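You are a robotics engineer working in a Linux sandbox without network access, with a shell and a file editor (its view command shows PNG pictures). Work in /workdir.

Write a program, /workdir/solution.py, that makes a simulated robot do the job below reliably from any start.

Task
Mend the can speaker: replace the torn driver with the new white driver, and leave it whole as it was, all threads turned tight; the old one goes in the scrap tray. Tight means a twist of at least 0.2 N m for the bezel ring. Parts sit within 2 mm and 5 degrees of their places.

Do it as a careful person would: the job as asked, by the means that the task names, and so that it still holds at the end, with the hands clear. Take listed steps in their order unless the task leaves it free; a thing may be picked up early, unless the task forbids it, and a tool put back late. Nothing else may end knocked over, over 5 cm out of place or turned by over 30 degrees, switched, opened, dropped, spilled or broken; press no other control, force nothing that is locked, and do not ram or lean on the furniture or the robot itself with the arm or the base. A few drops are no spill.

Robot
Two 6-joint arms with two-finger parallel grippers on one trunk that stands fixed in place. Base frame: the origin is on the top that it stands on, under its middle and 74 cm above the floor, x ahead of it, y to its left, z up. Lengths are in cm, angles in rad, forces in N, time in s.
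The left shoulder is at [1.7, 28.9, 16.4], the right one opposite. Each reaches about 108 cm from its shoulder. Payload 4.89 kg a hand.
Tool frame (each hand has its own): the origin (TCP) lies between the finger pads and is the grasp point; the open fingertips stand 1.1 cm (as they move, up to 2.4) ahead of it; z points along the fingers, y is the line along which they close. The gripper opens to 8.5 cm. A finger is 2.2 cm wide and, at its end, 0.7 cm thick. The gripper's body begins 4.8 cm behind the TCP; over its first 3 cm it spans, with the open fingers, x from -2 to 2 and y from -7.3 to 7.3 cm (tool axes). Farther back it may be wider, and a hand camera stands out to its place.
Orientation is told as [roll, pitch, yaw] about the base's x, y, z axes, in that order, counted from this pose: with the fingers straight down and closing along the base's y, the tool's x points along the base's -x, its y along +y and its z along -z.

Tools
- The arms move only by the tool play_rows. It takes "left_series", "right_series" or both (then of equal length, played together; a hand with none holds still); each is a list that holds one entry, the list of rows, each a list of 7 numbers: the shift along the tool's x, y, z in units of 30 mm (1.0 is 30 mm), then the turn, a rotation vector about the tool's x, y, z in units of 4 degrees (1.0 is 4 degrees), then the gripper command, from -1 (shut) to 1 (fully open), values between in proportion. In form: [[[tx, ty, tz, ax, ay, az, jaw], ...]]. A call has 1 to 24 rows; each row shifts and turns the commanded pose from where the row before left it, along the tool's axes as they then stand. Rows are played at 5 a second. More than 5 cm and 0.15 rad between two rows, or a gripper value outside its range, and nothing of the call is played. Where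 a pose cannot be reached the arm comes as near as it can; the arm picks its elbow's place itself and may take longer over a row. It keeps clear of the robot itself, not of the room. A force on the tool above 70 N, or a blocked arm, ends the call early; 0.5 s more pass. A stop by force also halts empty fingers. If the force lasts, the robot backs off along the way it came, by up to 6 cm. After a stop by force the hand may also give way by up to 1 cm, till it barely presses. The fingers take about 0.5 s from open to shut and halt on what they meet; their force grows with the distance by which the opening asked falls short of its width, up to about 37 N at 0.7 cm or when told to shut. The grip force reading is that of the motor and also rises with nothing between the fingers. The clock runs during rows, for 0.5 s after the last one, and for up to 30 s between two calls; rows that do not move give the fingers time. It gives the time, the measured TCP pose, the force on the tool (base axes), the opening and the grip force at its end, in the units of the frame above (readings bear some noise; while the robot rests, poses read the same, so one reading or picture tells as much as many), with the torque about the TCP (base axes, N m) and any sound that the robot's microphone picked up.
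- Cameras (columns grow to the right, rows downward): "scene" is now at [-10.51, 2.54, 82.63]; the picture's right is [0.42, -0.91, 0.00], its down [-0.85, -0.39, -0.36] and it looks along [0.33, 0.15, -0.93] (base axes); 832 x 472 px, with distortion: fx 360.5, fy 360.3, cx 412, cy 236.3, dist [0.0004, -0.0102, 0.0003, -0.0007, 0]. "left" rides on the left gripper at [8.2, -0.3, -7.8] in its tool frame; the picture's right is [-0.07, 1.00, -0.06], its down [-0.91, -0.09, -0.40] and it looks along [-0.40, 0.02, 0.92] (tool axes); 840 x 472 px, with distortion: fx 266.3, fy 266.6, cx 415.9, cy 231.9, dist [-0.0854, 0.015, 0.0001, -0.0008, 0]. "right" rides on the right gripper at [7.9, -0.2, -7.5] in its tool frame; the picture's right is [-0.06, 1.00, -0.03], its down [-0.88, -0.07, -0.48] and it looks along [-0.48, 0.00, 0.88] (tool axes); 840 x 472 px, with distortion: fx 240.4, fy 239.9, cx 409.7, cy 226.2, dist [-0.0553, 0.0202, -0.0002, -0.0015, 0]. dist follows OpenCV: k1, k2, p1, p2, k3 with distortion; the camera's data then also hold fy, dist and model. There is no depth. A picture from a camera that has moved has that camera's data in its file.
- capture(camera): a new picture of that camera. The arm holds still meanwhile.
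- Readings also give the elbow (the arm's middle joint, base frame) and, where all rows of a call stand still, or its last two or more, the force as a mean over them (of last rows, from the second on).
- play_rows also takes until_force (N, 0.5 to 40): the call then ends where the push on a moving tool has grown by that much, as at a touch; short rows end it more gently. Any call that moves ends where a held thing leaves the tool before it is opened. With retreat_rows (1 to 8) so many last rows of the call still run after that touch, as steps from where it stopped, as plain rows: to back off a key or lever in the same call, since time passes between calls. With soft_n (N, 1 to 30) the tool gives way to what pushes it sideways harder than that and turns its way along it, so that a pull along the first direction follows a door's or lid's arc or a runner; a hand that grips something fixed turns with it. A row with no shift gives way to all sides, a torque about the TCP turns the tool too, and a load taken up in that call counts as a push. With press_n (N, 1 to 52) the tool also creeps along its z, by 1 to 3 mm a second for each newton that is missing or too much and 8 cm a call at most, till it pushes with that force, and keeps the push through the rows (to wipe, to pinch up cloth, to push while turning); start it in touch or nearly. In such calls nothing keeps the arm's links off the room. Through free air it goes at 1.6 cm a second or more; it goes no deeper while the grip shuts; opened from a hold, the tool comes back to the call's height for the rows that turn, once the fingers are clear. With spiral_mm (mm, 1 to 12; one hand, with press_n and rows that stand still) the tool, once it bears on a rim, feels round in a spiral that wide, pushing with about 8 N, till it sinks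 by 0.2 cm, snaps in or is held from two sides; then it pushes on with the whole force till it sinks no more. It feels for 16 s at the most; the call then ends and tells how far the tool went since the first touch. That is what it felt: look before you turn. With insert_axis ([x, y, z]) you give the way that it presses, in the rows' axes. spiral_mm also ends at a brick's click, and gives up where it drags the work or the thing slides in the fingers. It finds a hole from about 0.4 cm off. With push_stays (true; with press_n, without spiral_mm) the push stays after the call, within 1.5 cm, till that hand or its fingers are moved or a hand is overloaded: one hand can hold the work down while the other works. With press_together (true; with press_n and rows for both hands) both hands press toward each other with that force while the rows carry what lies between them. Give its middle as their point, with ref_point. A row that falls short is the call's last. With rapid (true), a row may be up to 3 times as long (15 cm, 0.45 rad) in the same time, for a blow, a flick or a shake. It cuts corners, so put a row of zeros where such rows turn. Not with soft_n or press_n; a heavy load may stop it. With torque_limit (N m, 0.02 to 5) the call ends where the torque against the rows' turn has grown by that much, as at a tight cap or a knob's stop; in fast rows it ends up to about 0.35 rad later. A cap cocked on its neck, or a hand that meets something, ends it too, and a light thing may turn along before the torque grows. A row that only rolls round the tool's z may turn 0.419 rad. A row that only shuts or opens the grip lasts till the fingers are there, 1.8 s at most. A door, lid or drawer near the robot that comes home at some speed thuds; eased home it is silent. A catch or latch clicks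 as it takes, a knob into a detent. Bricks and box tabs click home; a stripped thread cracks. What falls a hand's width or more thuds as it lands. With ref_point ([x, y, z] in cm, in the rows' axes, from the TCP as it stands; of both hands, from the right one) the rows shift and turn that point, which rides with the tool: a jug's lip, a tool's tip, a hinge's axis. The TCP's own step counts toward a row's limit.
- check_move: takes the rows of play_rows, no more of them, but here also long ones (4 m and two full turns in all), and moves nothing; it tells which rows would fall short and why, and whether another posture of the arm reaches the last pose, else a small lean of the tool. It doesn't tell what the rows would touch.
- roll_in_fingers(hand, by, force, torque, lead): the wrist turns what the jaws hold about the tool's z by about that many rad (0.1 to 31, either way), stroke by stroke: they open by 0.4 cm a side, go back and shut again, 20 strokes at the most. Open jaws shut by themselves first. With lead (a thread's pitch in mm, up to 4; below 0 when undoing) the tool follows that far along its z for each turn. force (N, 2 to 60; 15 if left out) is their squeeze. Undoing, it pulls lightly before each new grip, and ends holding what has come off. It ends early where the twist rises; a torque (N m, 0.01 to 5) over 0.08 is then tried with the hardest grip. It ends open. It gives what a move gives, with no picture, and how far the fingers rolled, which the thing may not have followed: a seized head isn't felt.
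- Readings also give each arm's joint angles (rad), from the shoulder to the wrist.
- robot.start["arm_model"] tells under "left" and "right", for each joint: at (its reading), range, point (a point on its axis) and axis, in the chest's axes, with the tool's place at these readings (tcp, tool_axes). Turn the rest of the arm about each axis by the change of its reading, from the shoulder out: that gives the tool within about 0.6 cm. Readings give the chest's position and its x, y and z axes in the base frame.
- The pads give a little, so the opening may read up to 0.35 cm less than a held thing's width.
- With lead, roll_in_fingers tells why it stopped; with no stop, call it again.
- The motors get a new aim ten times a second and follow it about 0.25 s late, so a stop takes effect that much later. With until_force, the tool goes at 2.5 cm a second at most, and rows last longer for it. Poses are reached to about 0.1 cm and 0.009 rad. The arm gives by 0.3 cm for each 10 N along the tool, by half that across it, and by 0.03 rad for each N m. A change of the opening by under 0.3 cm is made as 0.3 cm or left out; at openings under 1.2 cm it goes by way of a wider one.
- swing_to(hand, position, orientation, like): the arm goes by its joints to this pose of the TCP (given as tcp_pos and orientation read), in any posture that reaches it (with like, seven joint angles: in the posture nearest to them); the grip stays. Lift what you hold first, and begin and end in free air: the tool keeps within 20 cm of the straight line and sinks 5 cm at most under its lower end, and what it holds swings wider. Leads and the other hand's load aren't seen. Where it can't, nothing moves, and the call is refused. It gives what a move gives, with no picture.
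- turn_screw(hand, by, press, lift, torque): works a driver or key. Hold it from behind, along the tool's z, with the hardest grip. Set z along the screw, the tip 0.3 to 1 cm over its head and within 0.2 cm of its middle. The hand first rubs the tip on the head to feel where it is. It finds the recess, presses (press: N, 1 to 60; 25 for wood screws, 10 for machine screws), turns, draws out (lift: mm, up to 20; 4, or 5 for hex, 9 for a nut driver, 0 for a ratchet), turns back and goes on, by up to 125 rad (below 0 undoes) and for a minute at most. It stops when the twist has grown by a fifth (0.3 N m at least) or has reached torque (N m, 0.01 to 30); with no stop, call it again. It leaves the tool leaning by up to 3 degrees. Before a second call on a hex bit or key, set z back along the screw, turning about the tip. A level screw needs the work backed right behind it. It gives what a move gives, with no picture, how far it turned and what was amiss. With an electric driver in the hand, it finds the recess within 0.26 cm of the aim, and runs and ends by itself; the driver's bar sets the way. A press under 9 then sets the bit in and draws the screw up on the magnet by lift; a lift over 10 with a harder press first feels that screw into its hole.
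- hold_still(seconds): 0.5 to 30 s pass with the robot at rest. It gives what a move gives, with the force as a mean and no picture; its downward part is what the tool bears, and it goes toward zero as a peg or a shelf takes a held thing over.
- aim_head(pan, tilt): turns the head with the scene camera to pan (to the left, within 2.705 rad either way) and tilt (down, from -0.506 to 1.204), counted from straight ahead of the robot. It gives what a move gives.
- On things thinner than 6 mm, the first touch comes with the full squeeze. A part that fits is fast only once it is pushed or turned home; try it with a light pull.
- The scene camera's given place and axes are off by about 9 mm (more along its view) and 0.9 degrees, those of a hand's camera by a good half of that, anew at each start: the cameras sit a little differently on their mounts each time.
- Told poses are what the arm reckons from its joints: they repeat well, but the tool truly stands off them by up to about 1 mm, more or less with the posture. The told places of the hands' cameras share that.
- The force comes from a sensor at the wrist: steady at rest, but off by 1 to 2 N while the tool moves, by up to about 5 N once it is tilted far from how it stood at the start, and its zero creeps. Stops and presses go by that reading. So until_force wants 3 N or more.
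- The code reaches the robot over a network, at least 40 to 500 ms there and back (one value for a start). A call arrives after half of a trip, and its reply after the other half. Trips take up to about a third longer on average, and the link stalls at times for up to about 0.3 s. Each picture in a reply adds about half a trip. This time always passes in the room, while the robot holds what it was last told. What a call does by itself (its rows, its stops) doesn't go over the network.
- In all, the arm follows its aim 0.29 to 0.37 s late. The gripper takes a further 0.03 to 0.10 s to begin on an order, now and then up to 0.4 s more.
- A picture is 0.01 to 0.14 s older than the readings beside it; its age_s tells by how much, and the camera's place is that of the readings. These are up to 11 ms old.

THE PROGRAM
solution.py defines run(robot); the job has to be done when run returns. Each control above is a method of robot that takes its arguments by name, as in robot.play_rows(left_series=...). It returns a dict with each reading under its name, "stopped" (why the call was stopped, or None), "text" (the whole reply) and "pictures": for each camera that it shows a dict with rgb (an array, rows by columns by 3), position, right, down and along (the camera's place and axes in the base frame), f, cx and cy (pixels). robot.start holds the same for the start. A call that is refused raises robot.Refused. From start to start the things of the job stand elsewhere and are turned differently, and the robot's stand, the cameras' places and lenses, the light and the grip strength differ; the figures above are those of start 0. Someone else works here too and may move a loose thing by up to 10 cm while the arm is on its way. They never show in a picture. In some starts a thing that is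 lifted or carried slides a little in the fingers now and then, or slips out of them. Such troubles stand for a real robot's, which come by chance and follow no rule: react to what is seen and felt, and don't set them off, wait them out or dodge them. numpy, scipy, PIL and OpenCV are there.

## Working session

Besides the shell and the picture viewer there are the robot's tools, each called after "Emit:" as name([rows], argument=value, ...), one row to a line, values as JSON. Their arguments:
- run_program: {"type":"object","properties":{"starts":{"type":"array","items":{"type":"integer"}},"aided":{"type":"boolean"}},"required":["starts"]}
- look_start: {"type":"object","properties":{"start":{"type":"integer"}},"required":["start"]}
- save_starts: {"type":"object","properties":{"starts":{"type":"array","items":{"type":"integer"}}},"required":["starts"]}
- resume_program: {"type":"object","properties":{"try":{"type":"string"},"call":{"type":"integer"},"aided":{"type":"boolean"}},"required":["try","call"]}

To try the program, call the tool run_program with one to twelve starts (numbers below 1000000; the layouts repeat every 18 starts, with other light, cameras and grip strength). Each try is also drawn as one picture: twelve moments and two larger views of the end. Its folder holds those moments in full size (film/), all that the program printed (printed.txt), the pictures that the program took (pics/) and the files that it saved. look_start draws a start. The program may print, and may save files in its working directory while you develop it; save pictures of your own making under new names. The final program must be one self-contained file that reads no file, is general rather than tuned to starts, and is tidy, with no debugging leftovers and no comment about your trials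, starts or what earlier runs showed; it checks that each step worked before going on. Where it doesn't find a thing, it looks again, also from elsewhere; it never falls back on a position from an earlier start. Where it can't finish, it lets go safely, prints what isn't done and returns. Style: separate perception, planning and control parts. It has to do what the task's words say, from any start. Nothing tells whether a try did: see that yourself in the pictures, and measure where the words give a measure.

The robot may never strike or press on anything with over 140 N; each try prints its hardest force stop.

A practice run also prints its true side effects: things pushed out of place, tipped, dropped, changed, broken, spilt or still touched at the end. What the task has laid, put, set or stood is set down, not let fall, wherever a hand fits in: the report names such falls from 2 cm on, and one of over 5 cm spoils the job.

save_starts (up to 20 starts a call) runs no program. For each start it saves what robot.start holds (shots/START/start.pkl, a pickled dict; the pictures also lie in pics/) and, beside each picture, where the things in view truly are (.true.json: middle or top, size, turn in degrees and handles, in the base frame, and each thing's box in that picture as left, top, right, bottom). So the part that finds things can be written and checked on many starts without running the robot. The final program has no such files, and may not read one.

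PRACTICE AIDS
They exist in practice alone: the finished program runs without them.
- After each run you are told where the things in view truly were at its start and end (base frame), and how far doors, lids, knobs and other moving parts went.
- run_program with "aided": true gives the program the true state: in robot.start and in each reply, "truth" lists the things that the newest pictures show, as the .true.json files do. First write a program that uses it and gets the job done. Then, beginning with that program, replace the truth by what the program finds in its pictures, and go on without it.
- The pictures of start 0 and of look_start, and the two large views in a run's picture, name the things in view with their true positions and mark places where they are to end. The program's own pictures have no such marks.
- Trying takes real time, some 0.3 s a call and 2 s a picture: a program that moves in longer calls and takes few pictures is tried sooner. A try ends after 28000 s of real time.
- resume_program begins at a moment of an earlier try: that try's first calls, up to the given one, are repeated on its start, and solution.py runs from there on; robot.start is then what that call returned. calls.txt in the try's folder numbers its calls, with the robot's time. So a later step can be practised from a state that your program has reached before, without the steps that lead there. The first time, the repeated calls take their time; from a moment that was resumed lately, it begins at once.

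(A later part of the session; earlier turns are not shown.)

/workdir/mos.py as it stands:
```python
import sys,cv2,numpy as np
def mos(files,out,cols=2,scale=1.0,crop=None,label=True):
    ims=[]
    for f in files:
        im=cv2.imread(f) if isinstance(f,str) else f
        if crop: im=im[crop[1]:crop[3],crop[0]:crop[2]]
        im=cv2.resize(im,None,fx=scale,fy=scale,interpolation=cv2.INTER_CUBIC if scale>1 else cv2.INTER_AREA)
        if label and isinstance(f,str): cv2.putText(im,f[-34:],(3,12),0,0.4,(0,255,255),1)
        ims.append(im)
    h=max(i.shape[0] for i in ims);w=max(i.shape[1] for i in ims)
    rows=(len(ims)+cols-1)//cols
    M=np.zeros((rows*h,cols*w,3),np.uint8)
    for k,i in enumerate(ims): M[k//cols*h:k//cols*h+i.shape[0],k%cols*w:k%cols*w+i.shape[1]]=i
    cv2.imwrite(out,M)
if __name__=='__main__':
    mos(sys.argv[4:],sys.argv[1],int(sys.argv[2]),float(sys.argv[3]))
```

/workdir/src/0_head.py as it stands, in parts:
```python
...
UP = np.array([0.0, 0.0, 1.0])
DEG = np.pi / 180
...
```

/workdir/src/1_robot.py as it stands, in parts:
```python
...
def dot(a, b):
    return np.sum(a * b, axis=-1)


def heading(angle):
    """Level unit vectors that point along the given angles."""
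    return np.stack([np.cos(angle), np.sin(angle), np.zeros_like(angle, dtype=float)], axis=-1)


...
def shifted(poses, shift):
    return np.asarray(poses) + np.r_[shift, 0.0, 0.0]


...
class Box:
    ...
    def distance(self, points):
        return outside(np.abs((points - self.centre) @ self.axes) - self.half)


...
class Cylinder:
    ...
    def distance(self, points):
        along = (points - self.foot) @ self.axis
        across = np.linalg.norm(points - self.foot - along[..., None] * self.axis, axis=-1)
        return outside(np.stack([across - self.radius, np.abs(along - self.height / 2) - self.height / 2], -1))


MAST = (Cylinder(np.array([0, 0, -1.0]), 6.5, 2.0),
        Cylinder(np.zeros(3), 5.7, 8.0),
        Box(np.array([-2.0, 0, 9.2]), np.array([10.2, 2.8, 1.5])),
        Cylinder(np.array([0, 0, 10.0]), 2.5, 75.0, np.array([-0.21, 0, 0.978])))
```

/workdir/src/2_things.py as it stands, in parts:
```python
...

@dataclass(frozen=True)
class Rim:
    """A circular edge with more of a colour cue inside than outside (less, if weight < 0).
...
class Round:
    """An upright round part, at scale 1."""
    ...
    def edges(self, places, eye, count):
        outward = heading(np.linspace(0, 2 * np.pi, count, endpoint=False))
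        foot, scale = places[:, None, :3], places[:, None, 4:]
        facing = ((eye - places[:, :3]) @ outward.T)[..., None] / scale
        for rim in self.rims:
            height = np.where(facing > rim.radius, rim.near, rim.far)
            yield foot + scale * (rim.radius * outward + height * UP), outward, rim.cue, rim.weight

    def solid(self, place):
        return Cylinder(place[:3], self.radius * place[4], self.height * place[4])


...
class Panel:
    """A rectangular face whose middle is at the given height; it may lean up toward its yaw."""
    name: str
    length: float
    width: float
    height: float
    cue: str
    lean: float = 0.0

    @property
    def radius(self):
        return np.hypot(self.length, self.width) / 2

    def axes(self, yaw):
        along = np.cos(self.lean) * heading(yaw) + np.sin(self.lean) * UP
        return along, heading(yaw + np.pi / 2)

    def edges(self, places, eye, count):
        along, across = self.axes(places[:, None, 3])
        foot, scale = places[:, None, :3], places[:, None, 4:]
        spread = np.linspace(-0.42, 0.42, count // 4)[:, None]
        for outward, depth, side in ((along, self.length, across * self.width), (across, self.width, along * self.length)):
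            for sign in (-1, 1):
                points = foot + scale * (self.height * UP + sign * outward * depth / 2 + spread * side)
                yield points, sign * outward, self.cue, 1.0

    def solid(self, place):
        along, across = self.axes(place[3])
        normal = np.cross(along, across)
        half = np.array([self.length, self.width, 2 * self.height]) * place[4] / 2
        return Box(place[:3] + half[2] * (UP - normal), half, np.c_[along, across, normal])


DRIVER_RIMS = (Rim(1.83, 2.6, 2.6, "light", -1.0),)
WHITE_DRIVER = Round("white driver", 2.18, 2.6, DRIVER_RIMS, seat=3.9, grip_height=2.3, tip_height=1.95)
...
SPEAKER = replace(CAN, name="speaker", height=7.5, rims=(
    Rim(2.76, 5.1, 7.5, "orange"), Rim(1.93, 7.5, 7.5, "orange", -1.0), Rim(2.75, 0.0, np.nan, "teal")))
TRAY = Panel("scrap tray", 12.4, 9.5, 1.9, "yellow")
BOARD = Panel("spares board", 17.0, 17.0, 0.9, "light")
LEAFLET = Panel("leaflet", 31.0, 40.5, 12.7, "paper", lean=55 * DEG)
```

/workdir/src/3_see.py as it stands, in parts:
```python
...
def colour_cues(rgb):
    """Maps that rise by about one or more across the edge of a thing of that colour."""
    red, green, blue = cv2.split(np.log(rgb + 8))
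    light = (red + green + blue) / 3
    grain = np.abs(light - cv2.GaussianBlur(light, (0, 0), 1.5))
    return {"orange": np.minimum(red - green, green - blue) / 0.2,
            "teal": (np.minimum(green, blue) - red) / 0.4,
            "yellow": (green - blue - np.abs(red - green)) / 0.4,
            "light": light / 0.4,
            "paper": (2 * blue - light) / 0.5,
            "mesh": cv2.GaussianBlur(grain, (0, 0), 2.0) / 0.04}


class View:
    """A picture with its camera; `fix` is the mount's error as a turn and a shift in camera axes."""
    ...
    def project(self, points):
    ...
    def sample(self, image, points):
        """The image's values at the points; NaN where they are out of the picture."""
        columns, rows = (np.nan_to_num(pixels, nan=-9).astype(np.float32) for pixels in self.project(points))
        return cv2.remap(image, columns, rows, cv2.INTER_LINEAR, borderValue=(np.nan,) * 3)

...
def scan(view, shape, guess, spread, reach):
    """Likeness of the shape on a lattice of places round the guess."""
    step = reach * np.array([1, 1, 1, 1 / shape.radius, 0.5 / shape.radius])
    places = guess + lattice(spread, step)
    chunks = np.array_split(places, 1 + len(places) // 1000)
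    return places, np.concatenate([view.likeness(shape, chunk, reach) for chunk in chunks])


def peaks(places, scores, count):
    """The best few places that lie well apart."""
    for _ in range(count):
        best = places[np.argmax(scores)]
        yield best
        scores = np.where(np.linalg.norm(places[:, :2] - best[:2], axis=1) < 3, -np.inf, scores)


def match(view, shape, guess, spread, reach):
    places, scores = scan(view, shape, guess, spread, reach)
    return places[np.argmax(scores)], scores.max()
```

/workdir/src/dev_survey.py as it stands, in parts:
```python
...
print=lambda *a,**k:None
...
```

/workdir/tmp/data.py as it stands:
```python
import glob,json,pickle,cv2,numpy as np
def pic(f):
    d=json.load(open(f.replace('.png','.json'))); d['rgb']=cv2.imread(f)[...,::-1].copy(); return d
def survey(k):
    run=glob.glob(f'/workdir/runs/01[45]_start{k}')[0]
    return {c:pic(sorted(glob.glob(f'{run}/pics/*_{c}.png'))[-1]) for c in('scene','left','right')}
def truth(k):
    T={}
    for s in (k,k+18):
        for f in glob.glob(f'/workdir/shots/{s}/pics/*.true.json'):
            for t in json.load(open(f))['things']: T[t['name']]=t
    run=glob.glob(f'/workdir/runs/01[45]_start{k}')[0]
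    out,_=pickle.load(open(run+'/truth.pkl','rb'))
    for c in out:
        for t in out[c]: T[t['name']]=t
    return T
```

View /workdir/tmp/a.png

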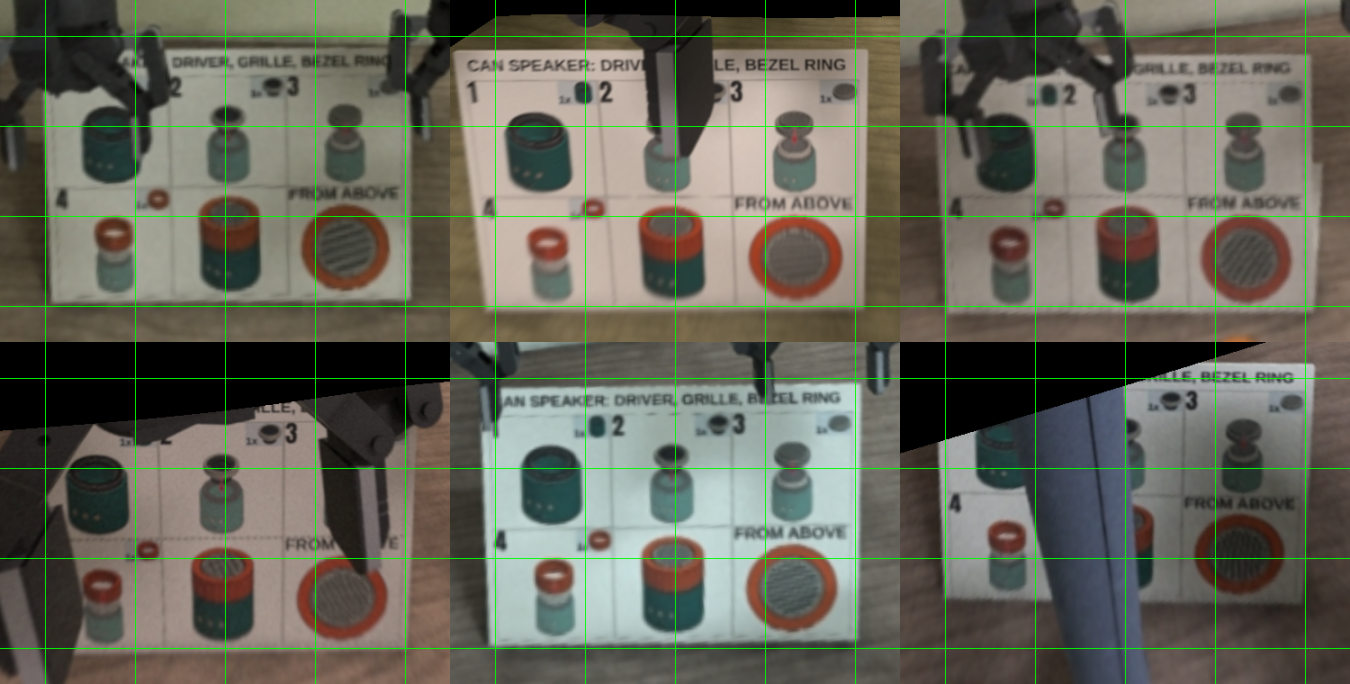

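```bash
cd /workdir; python3 - <<'E'
s=open('src/2_things.py').read()
s=s.replace('''    lean: float = 0.0

    @property''','''    lean: float = 0.0
    spots: tuple = ()          # round prints on it: (along, across, radius, cue)

    @property''')
s=s.replace('''                yield points, sign * outward, self.cue, 1.0
''','''                yield points, sign * outward, self.cue, 1.0
        angles = np.linspace(0, 2 * np.pi, count // 4, endpoint=False)[:, None]
        outward = np.cos(angles) * along + np.sin(angles) * across
        for up, aside, radius, cue in self.spots:
            yield foot + scale * (self.height * UP + up * along + aside * across + radius * outward), outward, cue, 1.0
''')
s=s.replace('''Panel("leaflet", 31.0, 40.5, 12.7, "paper", lean=55 * DEG)''','''Panel("leaflet", 28.6, 40.5, 12.8, "paper", lean=60 * DEG, spots=(
    (-8.2, -13.4, 4.9, "orange"), (-6.7, 12.8, 2.0, "orange"), (-10.0, -0.5, 2.9, "teal"),
    (3.2, 13.2, 3.8, "teal"), (1.8, -0.2, 2.3, "teal"), (1.6, -13.2, 2.2, "teal")))''')
open('src/2_things.py','w').write(s)
E
cat > tmp/t.py <<'E'
import sys,time; sys.path[:0]=['tmp','.']
from data import *
exec(''.join(open(f'src/{n}.py').read() for n in('0_head','1_robot','2_things','3_see')))
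np.set_printoptions(precision=1,suppress=True,linewidth=200)
def find(V,shape,g,sp,reach,fine,fr,n,ok=lambda p:np.ones(len(p),bool)):
    out=[]
    for v in V:
        P,S=scan(v,shape,np.array(g,float),sp,reach)
        for p in peaks(P,np.where(ok(P),S,-1),n):
            if any(np.linalg.norm(p[:2]-q[:2])<2.5 for q,_,_ in out): continue
            F=[match(u,shape,p,fine,fr) for u in V]
            w=np.array([f[1] for f in F])
            out.append((np.average([f[0] for f in F],0,np.maximum(w,.01)**3),w.mean(),w))
    return sorted(out,key=lambda o:-o[1])
L={}
for k in range(18):
    T=truth(k); V=[View(p) for c,p in survey(k).items()]
    t=time.time(); L[k]={}
    o=sorted(find(V[:1],LEAFLET,[38,0,0,0,1],[15,25,0,.6,0],1.2,[1.2,1.2,0,.05,.04],.6,1)+find(V[:1],LEAFLET,[-20,0,0,np.pi,1],[12,25,0,.6,0],1.2,[1.2,1.2,0,.05,.04],.6,1),key=lambda o:-o[1])
    def show(n,o,off=0):
        tt=T.get(n); 
        e=(o[0][0][:2]+off*heading(o[0][0][3])[:2]-tt.get('centre',tt.get('top'))[:2]) if tt else ''
        print('%2d %-6s'%(k,n[:6]),e,' '.join('| %.1f %.1f %.0f %.2f %s'%(p[0],p[1],p[3]/DEG,p[4],(w*100).astype(int)) for p,s,w in o[:3]))
        L[k][n]=o[0][0]
    show('leaflet',o,1.9)
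    lf=LEAFLET.solid(o[0][0])
    ok=lambda P:np.min([s.distance(P[:,:3]+UP) for s in (lf,*MAST)],0)>1.5
    o=find(V[1:],SPEAKER,[14,0,0,0,1.03],[22,40,0,0,0],.4,[2,2,0,0,.07],.3,2,ok); show('can speaker',o)
    can=SPEAKER.solid(o[0][0])
    o=find(V[1:],WHITE_DRIVER,[14,0,0,0,1.03],[22,55,0,0,0],.3,[2,2,0,0,.07],.2,4,lambda P:ok(P)&(can.distance(P[:,:3]+UP)>1)); show('white driver',o)
    L[k]['drivers']=o
    L[k]['scrap']=find(V[1:],TRAY,[14,0,0,0,1],[22,42,0,1.57,0],1.2,[1.6,1.6,0,.2,.06],.4,1)[0][0]
    L[k]['board']=find(V[1:],BOARD,[14,0,0,0,1],[22,42,0,.78,0],1.2,[1.6,1.6,0,.14,.08],.4,1)[0][0]
print(time.time()-t)
pickle.dump(L,open('tmp/found.pkl','wb'))
E
python3 tmp/t.py
```

```text
 0 leafle  | -15.8 -4.2 181 1.00 [52] | 25.4 -6.6 32 0.96 [8]
 0 can sp [-0.7 -0.6] | 11.9 -1.1 0 1.03 [88 90] | 8.6 -4.5 0 0.98 [26 13] | 5.3 -26.4 0 0.98 [ 5 27]
 0 white  [-1.1 -1.2] | 2.8 -27.7 0 1.01 [92 97] | 26.5 -43.2 0 1.01 [88 95] | 11.0 -4.2 0 1.01 [37 39]
 1 leafle  | -21.2 4.8 165 1.04 [44] | 36.8 23.4 -4 1.00 [12]
 1 can sp [ 0.2 -0.1] | 12.5 -4.4 0 0.98 [97 92] | 15.5 -0.7 0 0.98 [25 12] | 2.4 -13.1 0 1.03 [ 6 23]
 1 white  [-0.1 -0.4] | -0.4 -12.7 0 0.98 [97 97] | 22.4 -38.8 0 0.98 [93 93] | 11.8 -7.2 0 1.01 [42 46]
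 2 leafle [-1.3 -0.8] | 41.0 10.2 1 0.98 [71] | -9.8 -16.8 212 0.96 [10]
 2 can sp [-0.2  0.6] | 17.0 3.6 0 0.98 [80 95] | 19.4 15.4 0 1.03 [29  9] | 18.5 11.9 0 0.98 [ 7 21]
 2 white  [-0.1  0.2] | 18.0 15.4 0 0.98 [92 95] | 14.1 52.9 0 0.98 [78 94] | 9.9 -31.0 0 0.98 [43 38]
 3 leafle [ 0.3 -0.3] | 44.6 6.0 -6 0.99 [63] | -8.6 -15.6 215 1.01 [9]
 3 can sp [0.1 0. ] | 20.6 15.4 0 1.05 [78 96] | 21.9 9.4 0 1.08 [11 27] | 16.0 -8.9 0 1.01 [17 15]
 3 white  [ 0.1 -0.1] | 24.2 3.9 0 0.98 [99 97] | 17.5 52.7 0 1.01 [93 90] | 23.2 19.3 0 1.06 [53 30]
 4 leafle  | -18.2 0.0 191 0.99 [49] | 38.0 3.6 0 0.99 [9]
 4 can sp [0.1 0. ] | 10.5 9.7 0 0.98 [88 87] | 13.0 4.8 0 1.03 [13 29] | -4.5 24.9 0 1.01 [17 14]
 4 white  [-0.1  0.4] | 13.5 -22.1 0 1.01 [94 97] | 22.1 -37.9 0 0.99 [81 38] | 11.9 37.2 0 1.03 [35 36]
 5 leafle  | -15.2 9.6 173 1.02 [48] | 36.2 25.2 -3 0.99 [12]
 5 can sp [ 0.2 -1.1] | 13.3 1.4 0 1.08 [85 91] | 17.7 -35.2 0 0.98 [26 24] | -5.9 6.8 0 1.02 [12 24]
 5 white  [ 0.1 -1.2] | 16.8 -11.5 0 1.05 [96 98] | 16.4 -40.5 0 1.07 [88 35] | 6.3 -5.1 0 0.98 [44 42]
 6 leafle  | -12.8 -0.6 174 1.00 [51] | 42.8 6.0 -6 0.98 [10]
 6 can sp [ 0.2 -0.5] | 10.5 4.9 0 1.00 [93 94] | 13.2 0.7 0 0.98 [10 22] | -0.6 15.9 0 1.03 [19  7]
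 6 white  [-0.3 -0.5] | 3.2 -19.4 0 0.98 [97 95] | 21.5 -44.4 0 0.99 [96 41] | 1.7 -38.8 0 0.98 [41 19]
 7 leafle [-1.4 -0.8] | 39.2 13.8 -15 1.01 [45] | -8.0 -19.8 183 1.00 [10]
 7 can sp [-0.6 -0.4] | 20.5 5.0 0 1.05 [82 93] | 18.4 9.3 0 1.03 [11 29] | 15.0 22.1 0 1.08 [22  7]
 7 white  [-0.8 -0.3] | 12.4 22.6 0 1.05 [96 98] | 9.4 -32.4 0 0.98 [34 39] | 3.6 -43.9 0 0.98 [38 25]
 8 leafle [0.4 0.1] | 38.6 6.0 -10 1.04 [61] | -11.6 -20.4 174 1.01 [10]
 8 can sp [-0.  -0.5] | 9.5 8.2 0 0.98 [87 89] | 15.1 -4.4 0 1.03 [ 9 25] | 16.3 -0.7 0 1.03 [21  7]
 8 white  [ 0.7 -0.4] | 15.1 -2.9 0 0.99 [96 25] | 7.6 2.2 0 1.01 [48 37] | 12.9 11.4 0 1.00 [41 44]
 9 leafle [-0.8  0.4] | 34.4 5.4 -6 1.04 [70] | -18.8 -20.4 186 0.98 [11]
 9 can sp [ 0.1 -0.2] | 9.8 -7.5 0 0.98 [72 81] | 12.7 -3.2 0 0.98 [29 14] | 6.0 -5.6 0 1.03 [ 6 22]
 9 white  [0.1 0.1] | 15.1 -2.7 0 0.98 [57 32] | 11.9 -4.8 0 1.04 [44 40] | 8.5 -25.7 0 0.98 [43 40]
10 leafle  | -15.2 -3.6 176 1.00 [48] | 23.6 -10.8 -11 1.02 [8]
10 can sp [0.6 0.1] | 19.7 3.5 0 0.99 [94 76] | 17.3 7.0 0 0.98 [12 23] | 19.0 -0.1 0 1.02 [17 15]
10 white  [0.4 0.5] | 18.2 -10.8 0 0.98 [93 98] | 27.1 -45.7 0 0.98 [45 95] | 28.5 -43.5 0 0.98 [87 20]
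11 leafle [-0.3  2.2] | 36.8 -9.6 -10 1.01 [78] | -9.2 -13.8 215 0.96 [11]
11 can sp [0.2 0.3] | 17.2 -12.5 0 1.08 [93 65] | 19.3 -6.9 0 1.08 [32 10] | 4.0 24.0 0 0.98 [10 24]
11 white  [0.2 0.3] | 13.3 -0.4 0 1.03 [98 97] | 1.0 28.4 0 1.04 [79 94] | 11.8 -35.8 0 1.03 [32 50]
12 leafle [-0.8 -0.5] | 30.8 -1.8 0 0.96 [74] | -10.4 -15.6 213 1.02 [11]
12 can sp [ 0.  -0.1] | 13.9 3.2 0 0.98 [83 94] | 15.2 11.3 0 1.08 [10 23] | 15.6 15.6 0 1.03 [22  6]
12 white  [-0.2  0.1] | 13.7 15.6 0 0.98 [99 96] | 6.6 -20.8 0 0.98 [38 34] | 16.9 7.3 0 0.98 [42 27]
13 leafle  | -13.4 9.0 183 0.98 [54] | 40.4 6.6 1 1.00 [11]
13 can sp [ 1.  -1.4] | 3.9 10.1 0 1.08 [59 93] | 2.2 12.2 0 1.07 [91 48] | -3.0 11.7 0 0.98 [33 17]
13 white  [-0.5 -0.2] | 0.8 -20.6 0 1.05 [99 93] | 26.0 -37.0 0 1.08 [98 89] | -4.7 23.0 0 0.98 [48 16]
14 leafle  | -13.4 -9.0 187 0.96 [68] | 23.6 -7.2 33 1.02 [11]
14 can sp [0.1 0.1] | 10.5 1.5 0 1.08 [93 70] | 7.1 -21.4 0 1.08 [27  6] | 12.9 -2.6 0 0.98 [10 23]
14 white  [-0.2 -0.5] | 4.5 -26.2 0 1.08 [98 97] | 30.2 -49.0 0 1.08 [64 95] | 4.1 -30.4 0 1.00 [37 44]
15 leafle [-0.1  0.6] | 34.4 -3.0 -6 1.00 [73] | -8.0 -14.4 209 1.04 [10]
15 can sp [-0.1  0.4] | 8.5 -12.2 0 1.00 [87 86] | 12.0 -7.1 0 1.03 [34  7] | 3.6 -11.6 0 0.98 [ 5 22]
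15 white  [-0.2  0.4] | 14.9 -0.1 0 0.98 [93 95] | -5.4 32.7 0 0.98 [ 7 96] | 10.4 -8.6 0 1.04 [43 37]
16 leafle  | -17.6 -0.6 168 1.01 [42] | 38.0 -8.4 -6 1.00 [11]
16 can sp [ 0.1 -0.7] | 14.0 -4.2 0 1.08 [93 92] | 11.1 -8.6 0 1.04 [26 13] | -0.6 12.6 0 1.03 [12 21]
16 white  [-0.1 -0.5] | 2.2 -15.6 0 1.03 [94 98] | 16.8 -49.3 0 1.08 [88 96] | 12.7 -7.3 0 1.08 [45 48]
17 leafle [-0.3  0.4] | 42.8 4.8 -15 1.00 [65] | -9.2 -20.4 181 0.98 [12]
17 can sp [-0.2 -0.9] | 23.8 4.1 0 1.03 [26 89] | 23.4 8.4 0 1.03 [11 24] | 27.3 11.6 0 0.99 [18 11]
17 white  [ 0.1 -0.3] | 27.4 10.7 0 0.98 [97 97] | 24.1 8.7 0 1.00 [50 27] | 9.7 -32.6 0 0.98 [25 38]
1.7447404861450195
```

```bash
cd /workdir; cat > tmp/t.py <<'E'
import sys,time; sys.path[:0]=['tmp','.']
from data import *
from mos import mos
exec(''.join(open(f'src/{n}.py').read() for n in('0_head','1_robot','2_things','3_see')))
ims=[]
for k,c,n in ((9,'left','white driver'),(9,'right','white driver'),(8,'right','white driver'),(17,'left','can speaker'),(11,'right','can speaker'),(11,'left',(1,28.4,1)),(11,'right',(1,28.4,1)),(15,'right',(-5.4,32.7,1)),(5,'right','white driver'),(5,'left',(16.4,-40.5,1)),(0,'left','white driver'),(7,'left','white driver')):
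    v=View(survey(k)[c]); p=np.array(truth(k)[n]['centre'] if isinstance(n,str) else n,float)
    x,y=v.project(p)
    ims.append(cv2.getRectSubPix(survey(k)[c]['rgb'][...,::-1].copy(),(90,90),(float(x),float(y))))
mos(ims,'tmp/a.png',6,2.5)
E
python3 tmp/t.py
```

```text
(no output)
```

View /workdir/tmp/a.png

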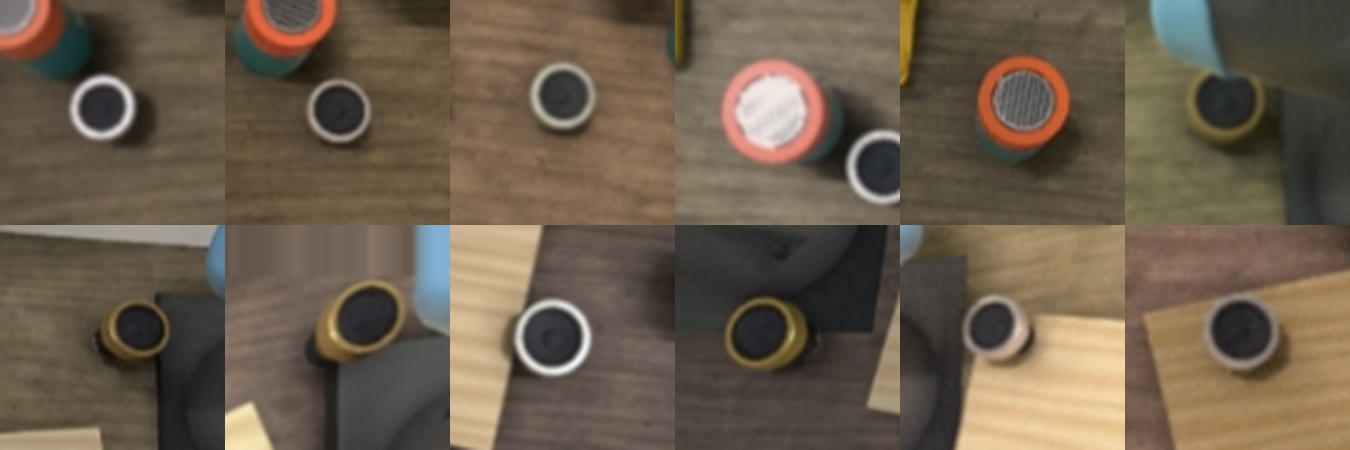

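```bash
cd /workdir; cat > tmp/t.py <<'E'
import sys,time; sys.path[:0]=['tmp','.']
from data import *
from mos import mos
ims=[]
for f,c in (('010_start10/pics/157_right',(426,235)),('010_start10/pics/166_right',(425,265)),('010_start10/pics/173_right',(390,225)),('010_start10/pics/181_right',(420,250)),('010_start10/pics/187_right',(420,250)),('010_start10/pics/194_right',(420,250)),('010_start10/pics/200_right',(420,250)),('012_start10/pics/226_right',(420,270))):
    im=cv2.imread(f'runs/{f}.png'); ims.append(cv2.getRectSubPix(im,(190,190),c))
mos(ims,'tmp/a.png',4,2)
E
python3 tmp/t.py
```

```text
(no output)
```

View /workdir/tmp/a.png

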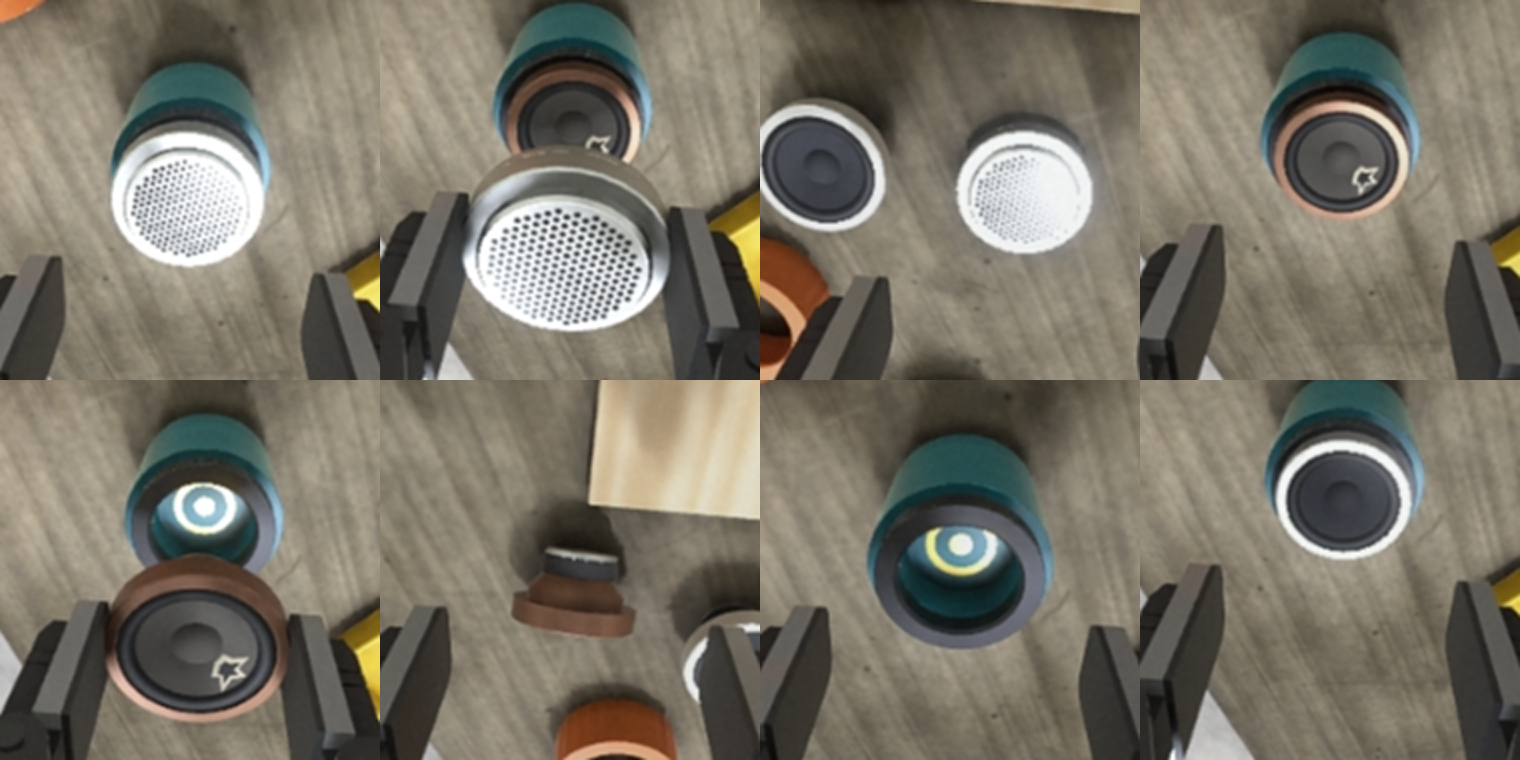

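```bash
cd /workdir; python3 - <<'E'
s=open('src/2_things.py').read()
s=s[:s.index('DRIVER_RIMS')]+'''def driver(name, cue):
    return Round(name, 2.18, 2.6, (Rim(1.79, 2.6, 2.6, cue, -1.0),), seat=3.9, grip_height=2.3, tip_height=1.95)


WHITE_DRIVER = driver("white driver", "white")
TORN_DRIVER = driver("torn driver", "orange")
BRASS_DRIVER = driver("brass driver", "yellow")
GRILLE = Round("grille", 2.39, 1.3, seat=6.2, grip_height=0.5, tip_height=0.15, rims=(
    Rim(1.55, 1.3, 1.3, "mesh"), Rim(2.39, 0.8, 0.8, "white"), Rim(1.9, 1.3, 1.3, "white", 0.2)))
RING = Round("bezel ring", 2.79, 2.4, seat=5.1, grip_height=1.6, tip_height=0.3, rims=(
    Rim(2.74, 0.0, 2.4, "orange"), Rim(1.93, 2.4, np.nan, "orange", -1.0)))
CAN = Round("can", 2.75, 5.7, grip_height=2.7, tip_height=1.2, rims=(Rim(2.75, 0.0, np.nan, "teal"),))
CAN_NECK = Rim(2.42, 5.05, np.nan, "teal", -1.0)
RING_LIP = Rim(1.93, np.nan, 7.5, "orange", -1.0)
TRAY = Panel("scrap tray", 12.4, 9.5, 1.9, "yellow")
TRAY_FLOOR = 0.4
BOARD = Panel("spares board", 17.0, 17.0, 0.9, "light")
LEAFLET = Panel("leaflet", 28.6, 40.5, 12.8, "white", lean=60 * DEG, spots=(
    (-8.2, -13.4, 4.9, "orange"), (-6.7, 12.8, 2.0, "orange"), (-10.0, -0.5, 2.9, "teal"),
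    (3.2, 13.2, 3.8, "teal"), (1.8, -0.2, 2.3, "teal"), (1.6, -13.2, 2.2, "teal")))


def can_with(parts):
    """The can with the given parts stacked on it, as one shape."""
    rims = (*CAN.rims, RING_LIP if RING in parts else CAN_NECK)
    if not parts:
        return replace(CAN, rims=rims)
    top = parts[-1]
    raised = (replace(rim, near=rim.near + top.seat, far=rim.far + top.seat) for rim in top.rims)
    return replace(CAN, height=top.seat + top.height, rims=(*rims, *raised))


@dataclass
class World:
    """What is known about the things."""
    table: float = 0.0
    scale: float = 1.03
    front_edge: np.ndarray = None
    places: dict = field(default_factory=dict)
    stack: list = field(default_factory=lambda: [TORN_DRIVER, GRILLE, RING])

    def shape(self, thing):
        return can_with(self.stack) if thing is CAN else thing

    def seat(self, part):
        return shifted(self.places[CAN], part.seat * self.scale * UP)

    def place(self, thing):
        return self.seat(thing) if thing in self.stack else self.places[thing]

    def solids(self, without=()):
        return [self.shape(thing).solid(place) for thing, place in self.places.items() if thing not in without]

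    def support(self, place):
        """The thing that a foot at this place stands on, or None for the table."""
        for thing in (CAN, TRAY, BOARD):
            if thing in self.places:
                point = np.r_[place[:2], self.places[thing][2] + 0.3]
                if thing.solid(self.places[thing]).distance(point) < 0:
                    return thing
        return None

    def moved(self, thing, place):
        return replace(self, places={**self.places, thing: place})


'''
s=s.replace('@dataclass(frozen=True)\nclass Round','@dataclass(frozen=True, eq=False)\nclass Round').replace('@dataclass(frozen=True)\nclass Panel','@dataclass(frozen=True, eq=False)\nclass Panel')
open('src/2_things.py','w').write(s)
s=open('src/3_see.py').read()
s=s.replace('''    return {"orange": np.minimum(red - green, green - blue) / 0.2,''','''    redness = np.log(np.maximum(rgb[..., 0] - rgb[..., 1], 0) + 10)
    return {"orange": np.minimum(red - green, green - blue) / 0.5 + redness,''').replace('"paper"','"white"')
s+='''def edge_offsets(view, shape, place, window):
    """Points of the shape's sharp edges, their outward directions and how far out each edge shows."""
    steps = np.linspace(-window, window, 41)
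    pixel = 0.7 * np.linalg.norm(place[:3] + shape.height * UP - view.eye) / view.lens["f"]
    found = []
    for points, outward, cue, weight in shape.edges(place[None], view.eye, 120):
        if cue == "mesh":
            continue
        inner, outer = (points[0][:, None] + (steps + side)[:, None] * outward[:, None] for side in (-pixel, pixel))
        change = np.linalg.norm(view.sample(view.rgb, inner) - view.sample(view.rgb, outer), axis=-1)
        agrees = np.tanh(3 * weight * (view.sample(view.cues[cue], inner) - view.sample(view.cues[cue], outer)))
        strength = np.nan_to_num(change * (1 + agrees))
        best = strength.argmax(axis=1)
        clear = (strength.max(axis=1) > 12) & (best > 0) & (best < len(steps) - 1)
        found.append((points[0][clear], outward[clear], steps[best[clear]]))
    return [np.concatenate(column) for column in zip(*found)]


def pinpoint(view, shape, place, free_height=False):
    """Fits a round shape to the sharp edges near it; also tells how many edge points agree."""
    for window in (0.3, 0.18, 0.12):
        points, outward, offsets = edge_offsets(view, shape, place, window)
        rays = points - view.eye
        slopes = np.c_[outward[:, :2], -free_height * dot(outward, rays) / rays[:, 2]]
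        shift = np.zeros(3)
        for tolerance in np.geomspace(window, 0.025, 8):
            weights = 1 / (1 + ((offsets - slopes @ shift) / tolerance) ** 2)
            shift = np.linalg.solve(slopes.T * weights @ slopes + 0.01 * np.eye(3), slopes.T * weights @ offsets)
        place = shifted(place, shift)
    return place, np.sum(np.abs(offsets - slopes @ shift) < 0.05)


'''
open('src/3_see.py','w').write(s)
E
cat > tmp/vis.py <<'E'
import cv2,numpy as np
def overlay(v,items,centre,size=150,z=3):
    x,y=v.project(np.array(centre,float)); x=int(x);y=int(y)
    M=np.array([[z,0,-z*(x-size//2)],[0,z,-z*(y-size//2)]],float)
    im=cv2.warpAffine(np.ascontiguousarray(v.lens['rgb'][...,::-1]),M,(int(size*z),int(size*z)),flags=cv2.INTER_CUBIC)
    for shape,p in items:
        for pts,_,cue,w in shape.edges(p[None],v.eye,48):
            for a,b in zip(*v.project(pts[0])):
                if np.isfinite(a): cv2.circle(im,tuple((M@[a,b,1]*8).astype(int)),7,(0,255,0) if w>0 else (255,0,255),-1,cv2.LINE_AA,3)
    return im
E
cat > tmp/t.py <<'E'
import sys,time; sys.path[:0]=['tmp','.']
from data import *
from mos import mos
from vis import overlay
exec(''.join(open(f'src/{n}.py').read() for n in('0_head','1_robot','2_things','3_see')))
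np.set_printoptions(precision=2,suppress=True,linewidth=200)
ims=[]
T,G,R,W=TORN_DRIVER,GRILLE,RING,WHITE_DRIVER
for f,sh,g in (('008_start10/pics/004_left',can_with([T,G,R]),None),('010_start10/pics/157_right',can_with([T,G]),None),('010_start10/pics/166_right',G,'h'),('010_start10/pics/173_right',G,None),('010_start10/pics/181_right',can_with([T]),None),('010_start10/pics/157_right',R,None),('010_start10/pics/200_right',can_with([]),None),('012_start10/pics/226_right',can_with([W]),None)):
    v=View(pic(f'runs/{f}.png'))
    g=np.array([19,0,-.3,0,1]) if g is None else np.array([19,3,v.eye[2]-10,0,1])
    p,s=match(v,sh,g,[9,12,0,0,0],.25); p,s=match(v,sh,p,[1,1,1,0,0],.15)
    q,n=pinpoint(v,sh,p,True)
    print(f[-9:],p,round(s,2),q,n)
    ims.append(overlay(v,[(sh,q)],q[:3]+UP*sh.height*.6,130))
mos(ims,'tmp/a.png',4,1)
E
python3 tmp/t.py
```

```text
/004_left [19.4   3.75 -1.2   0.    1.  ] 0.51 [18.97  3.03 -2.02  0.    1.  ] 185
157_right [19.1   3.   -0.45  0.    1.  ] 0.64 [19.16  3.17 -0.85  0.    1.  ] 188
166_right [19.    2.95 10.87  0.    1.  ] 0.78 [19.11  3.2  10.58  0.    1.  ] 130
173_right [12.15 -8.05 -0.9   0.    1.  ] 0.35 [12.01 -8.06 -0.85  0.    1.  ] 158
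181_right [19.    3.15 -0.9   0.    1.  ] 0.81 [19.02  3.1  -0.73  0.    1.  ] 121
157_right [23.75 -6.1  -0.3   0.    1.  ] 0.95 [23.84 -6.17 -0.59  0.    1.  ] 152
200_right [19.15  3.15 -1.05  0.    1.  ] 0.83 [19.16  3.32 -1.44  0.    1.  ] 70
226_right [19.15  3.05 -0.75  0.    1.  ] 0.83 [19.06  3.01 -0.68  0.    1.  ] 138
```

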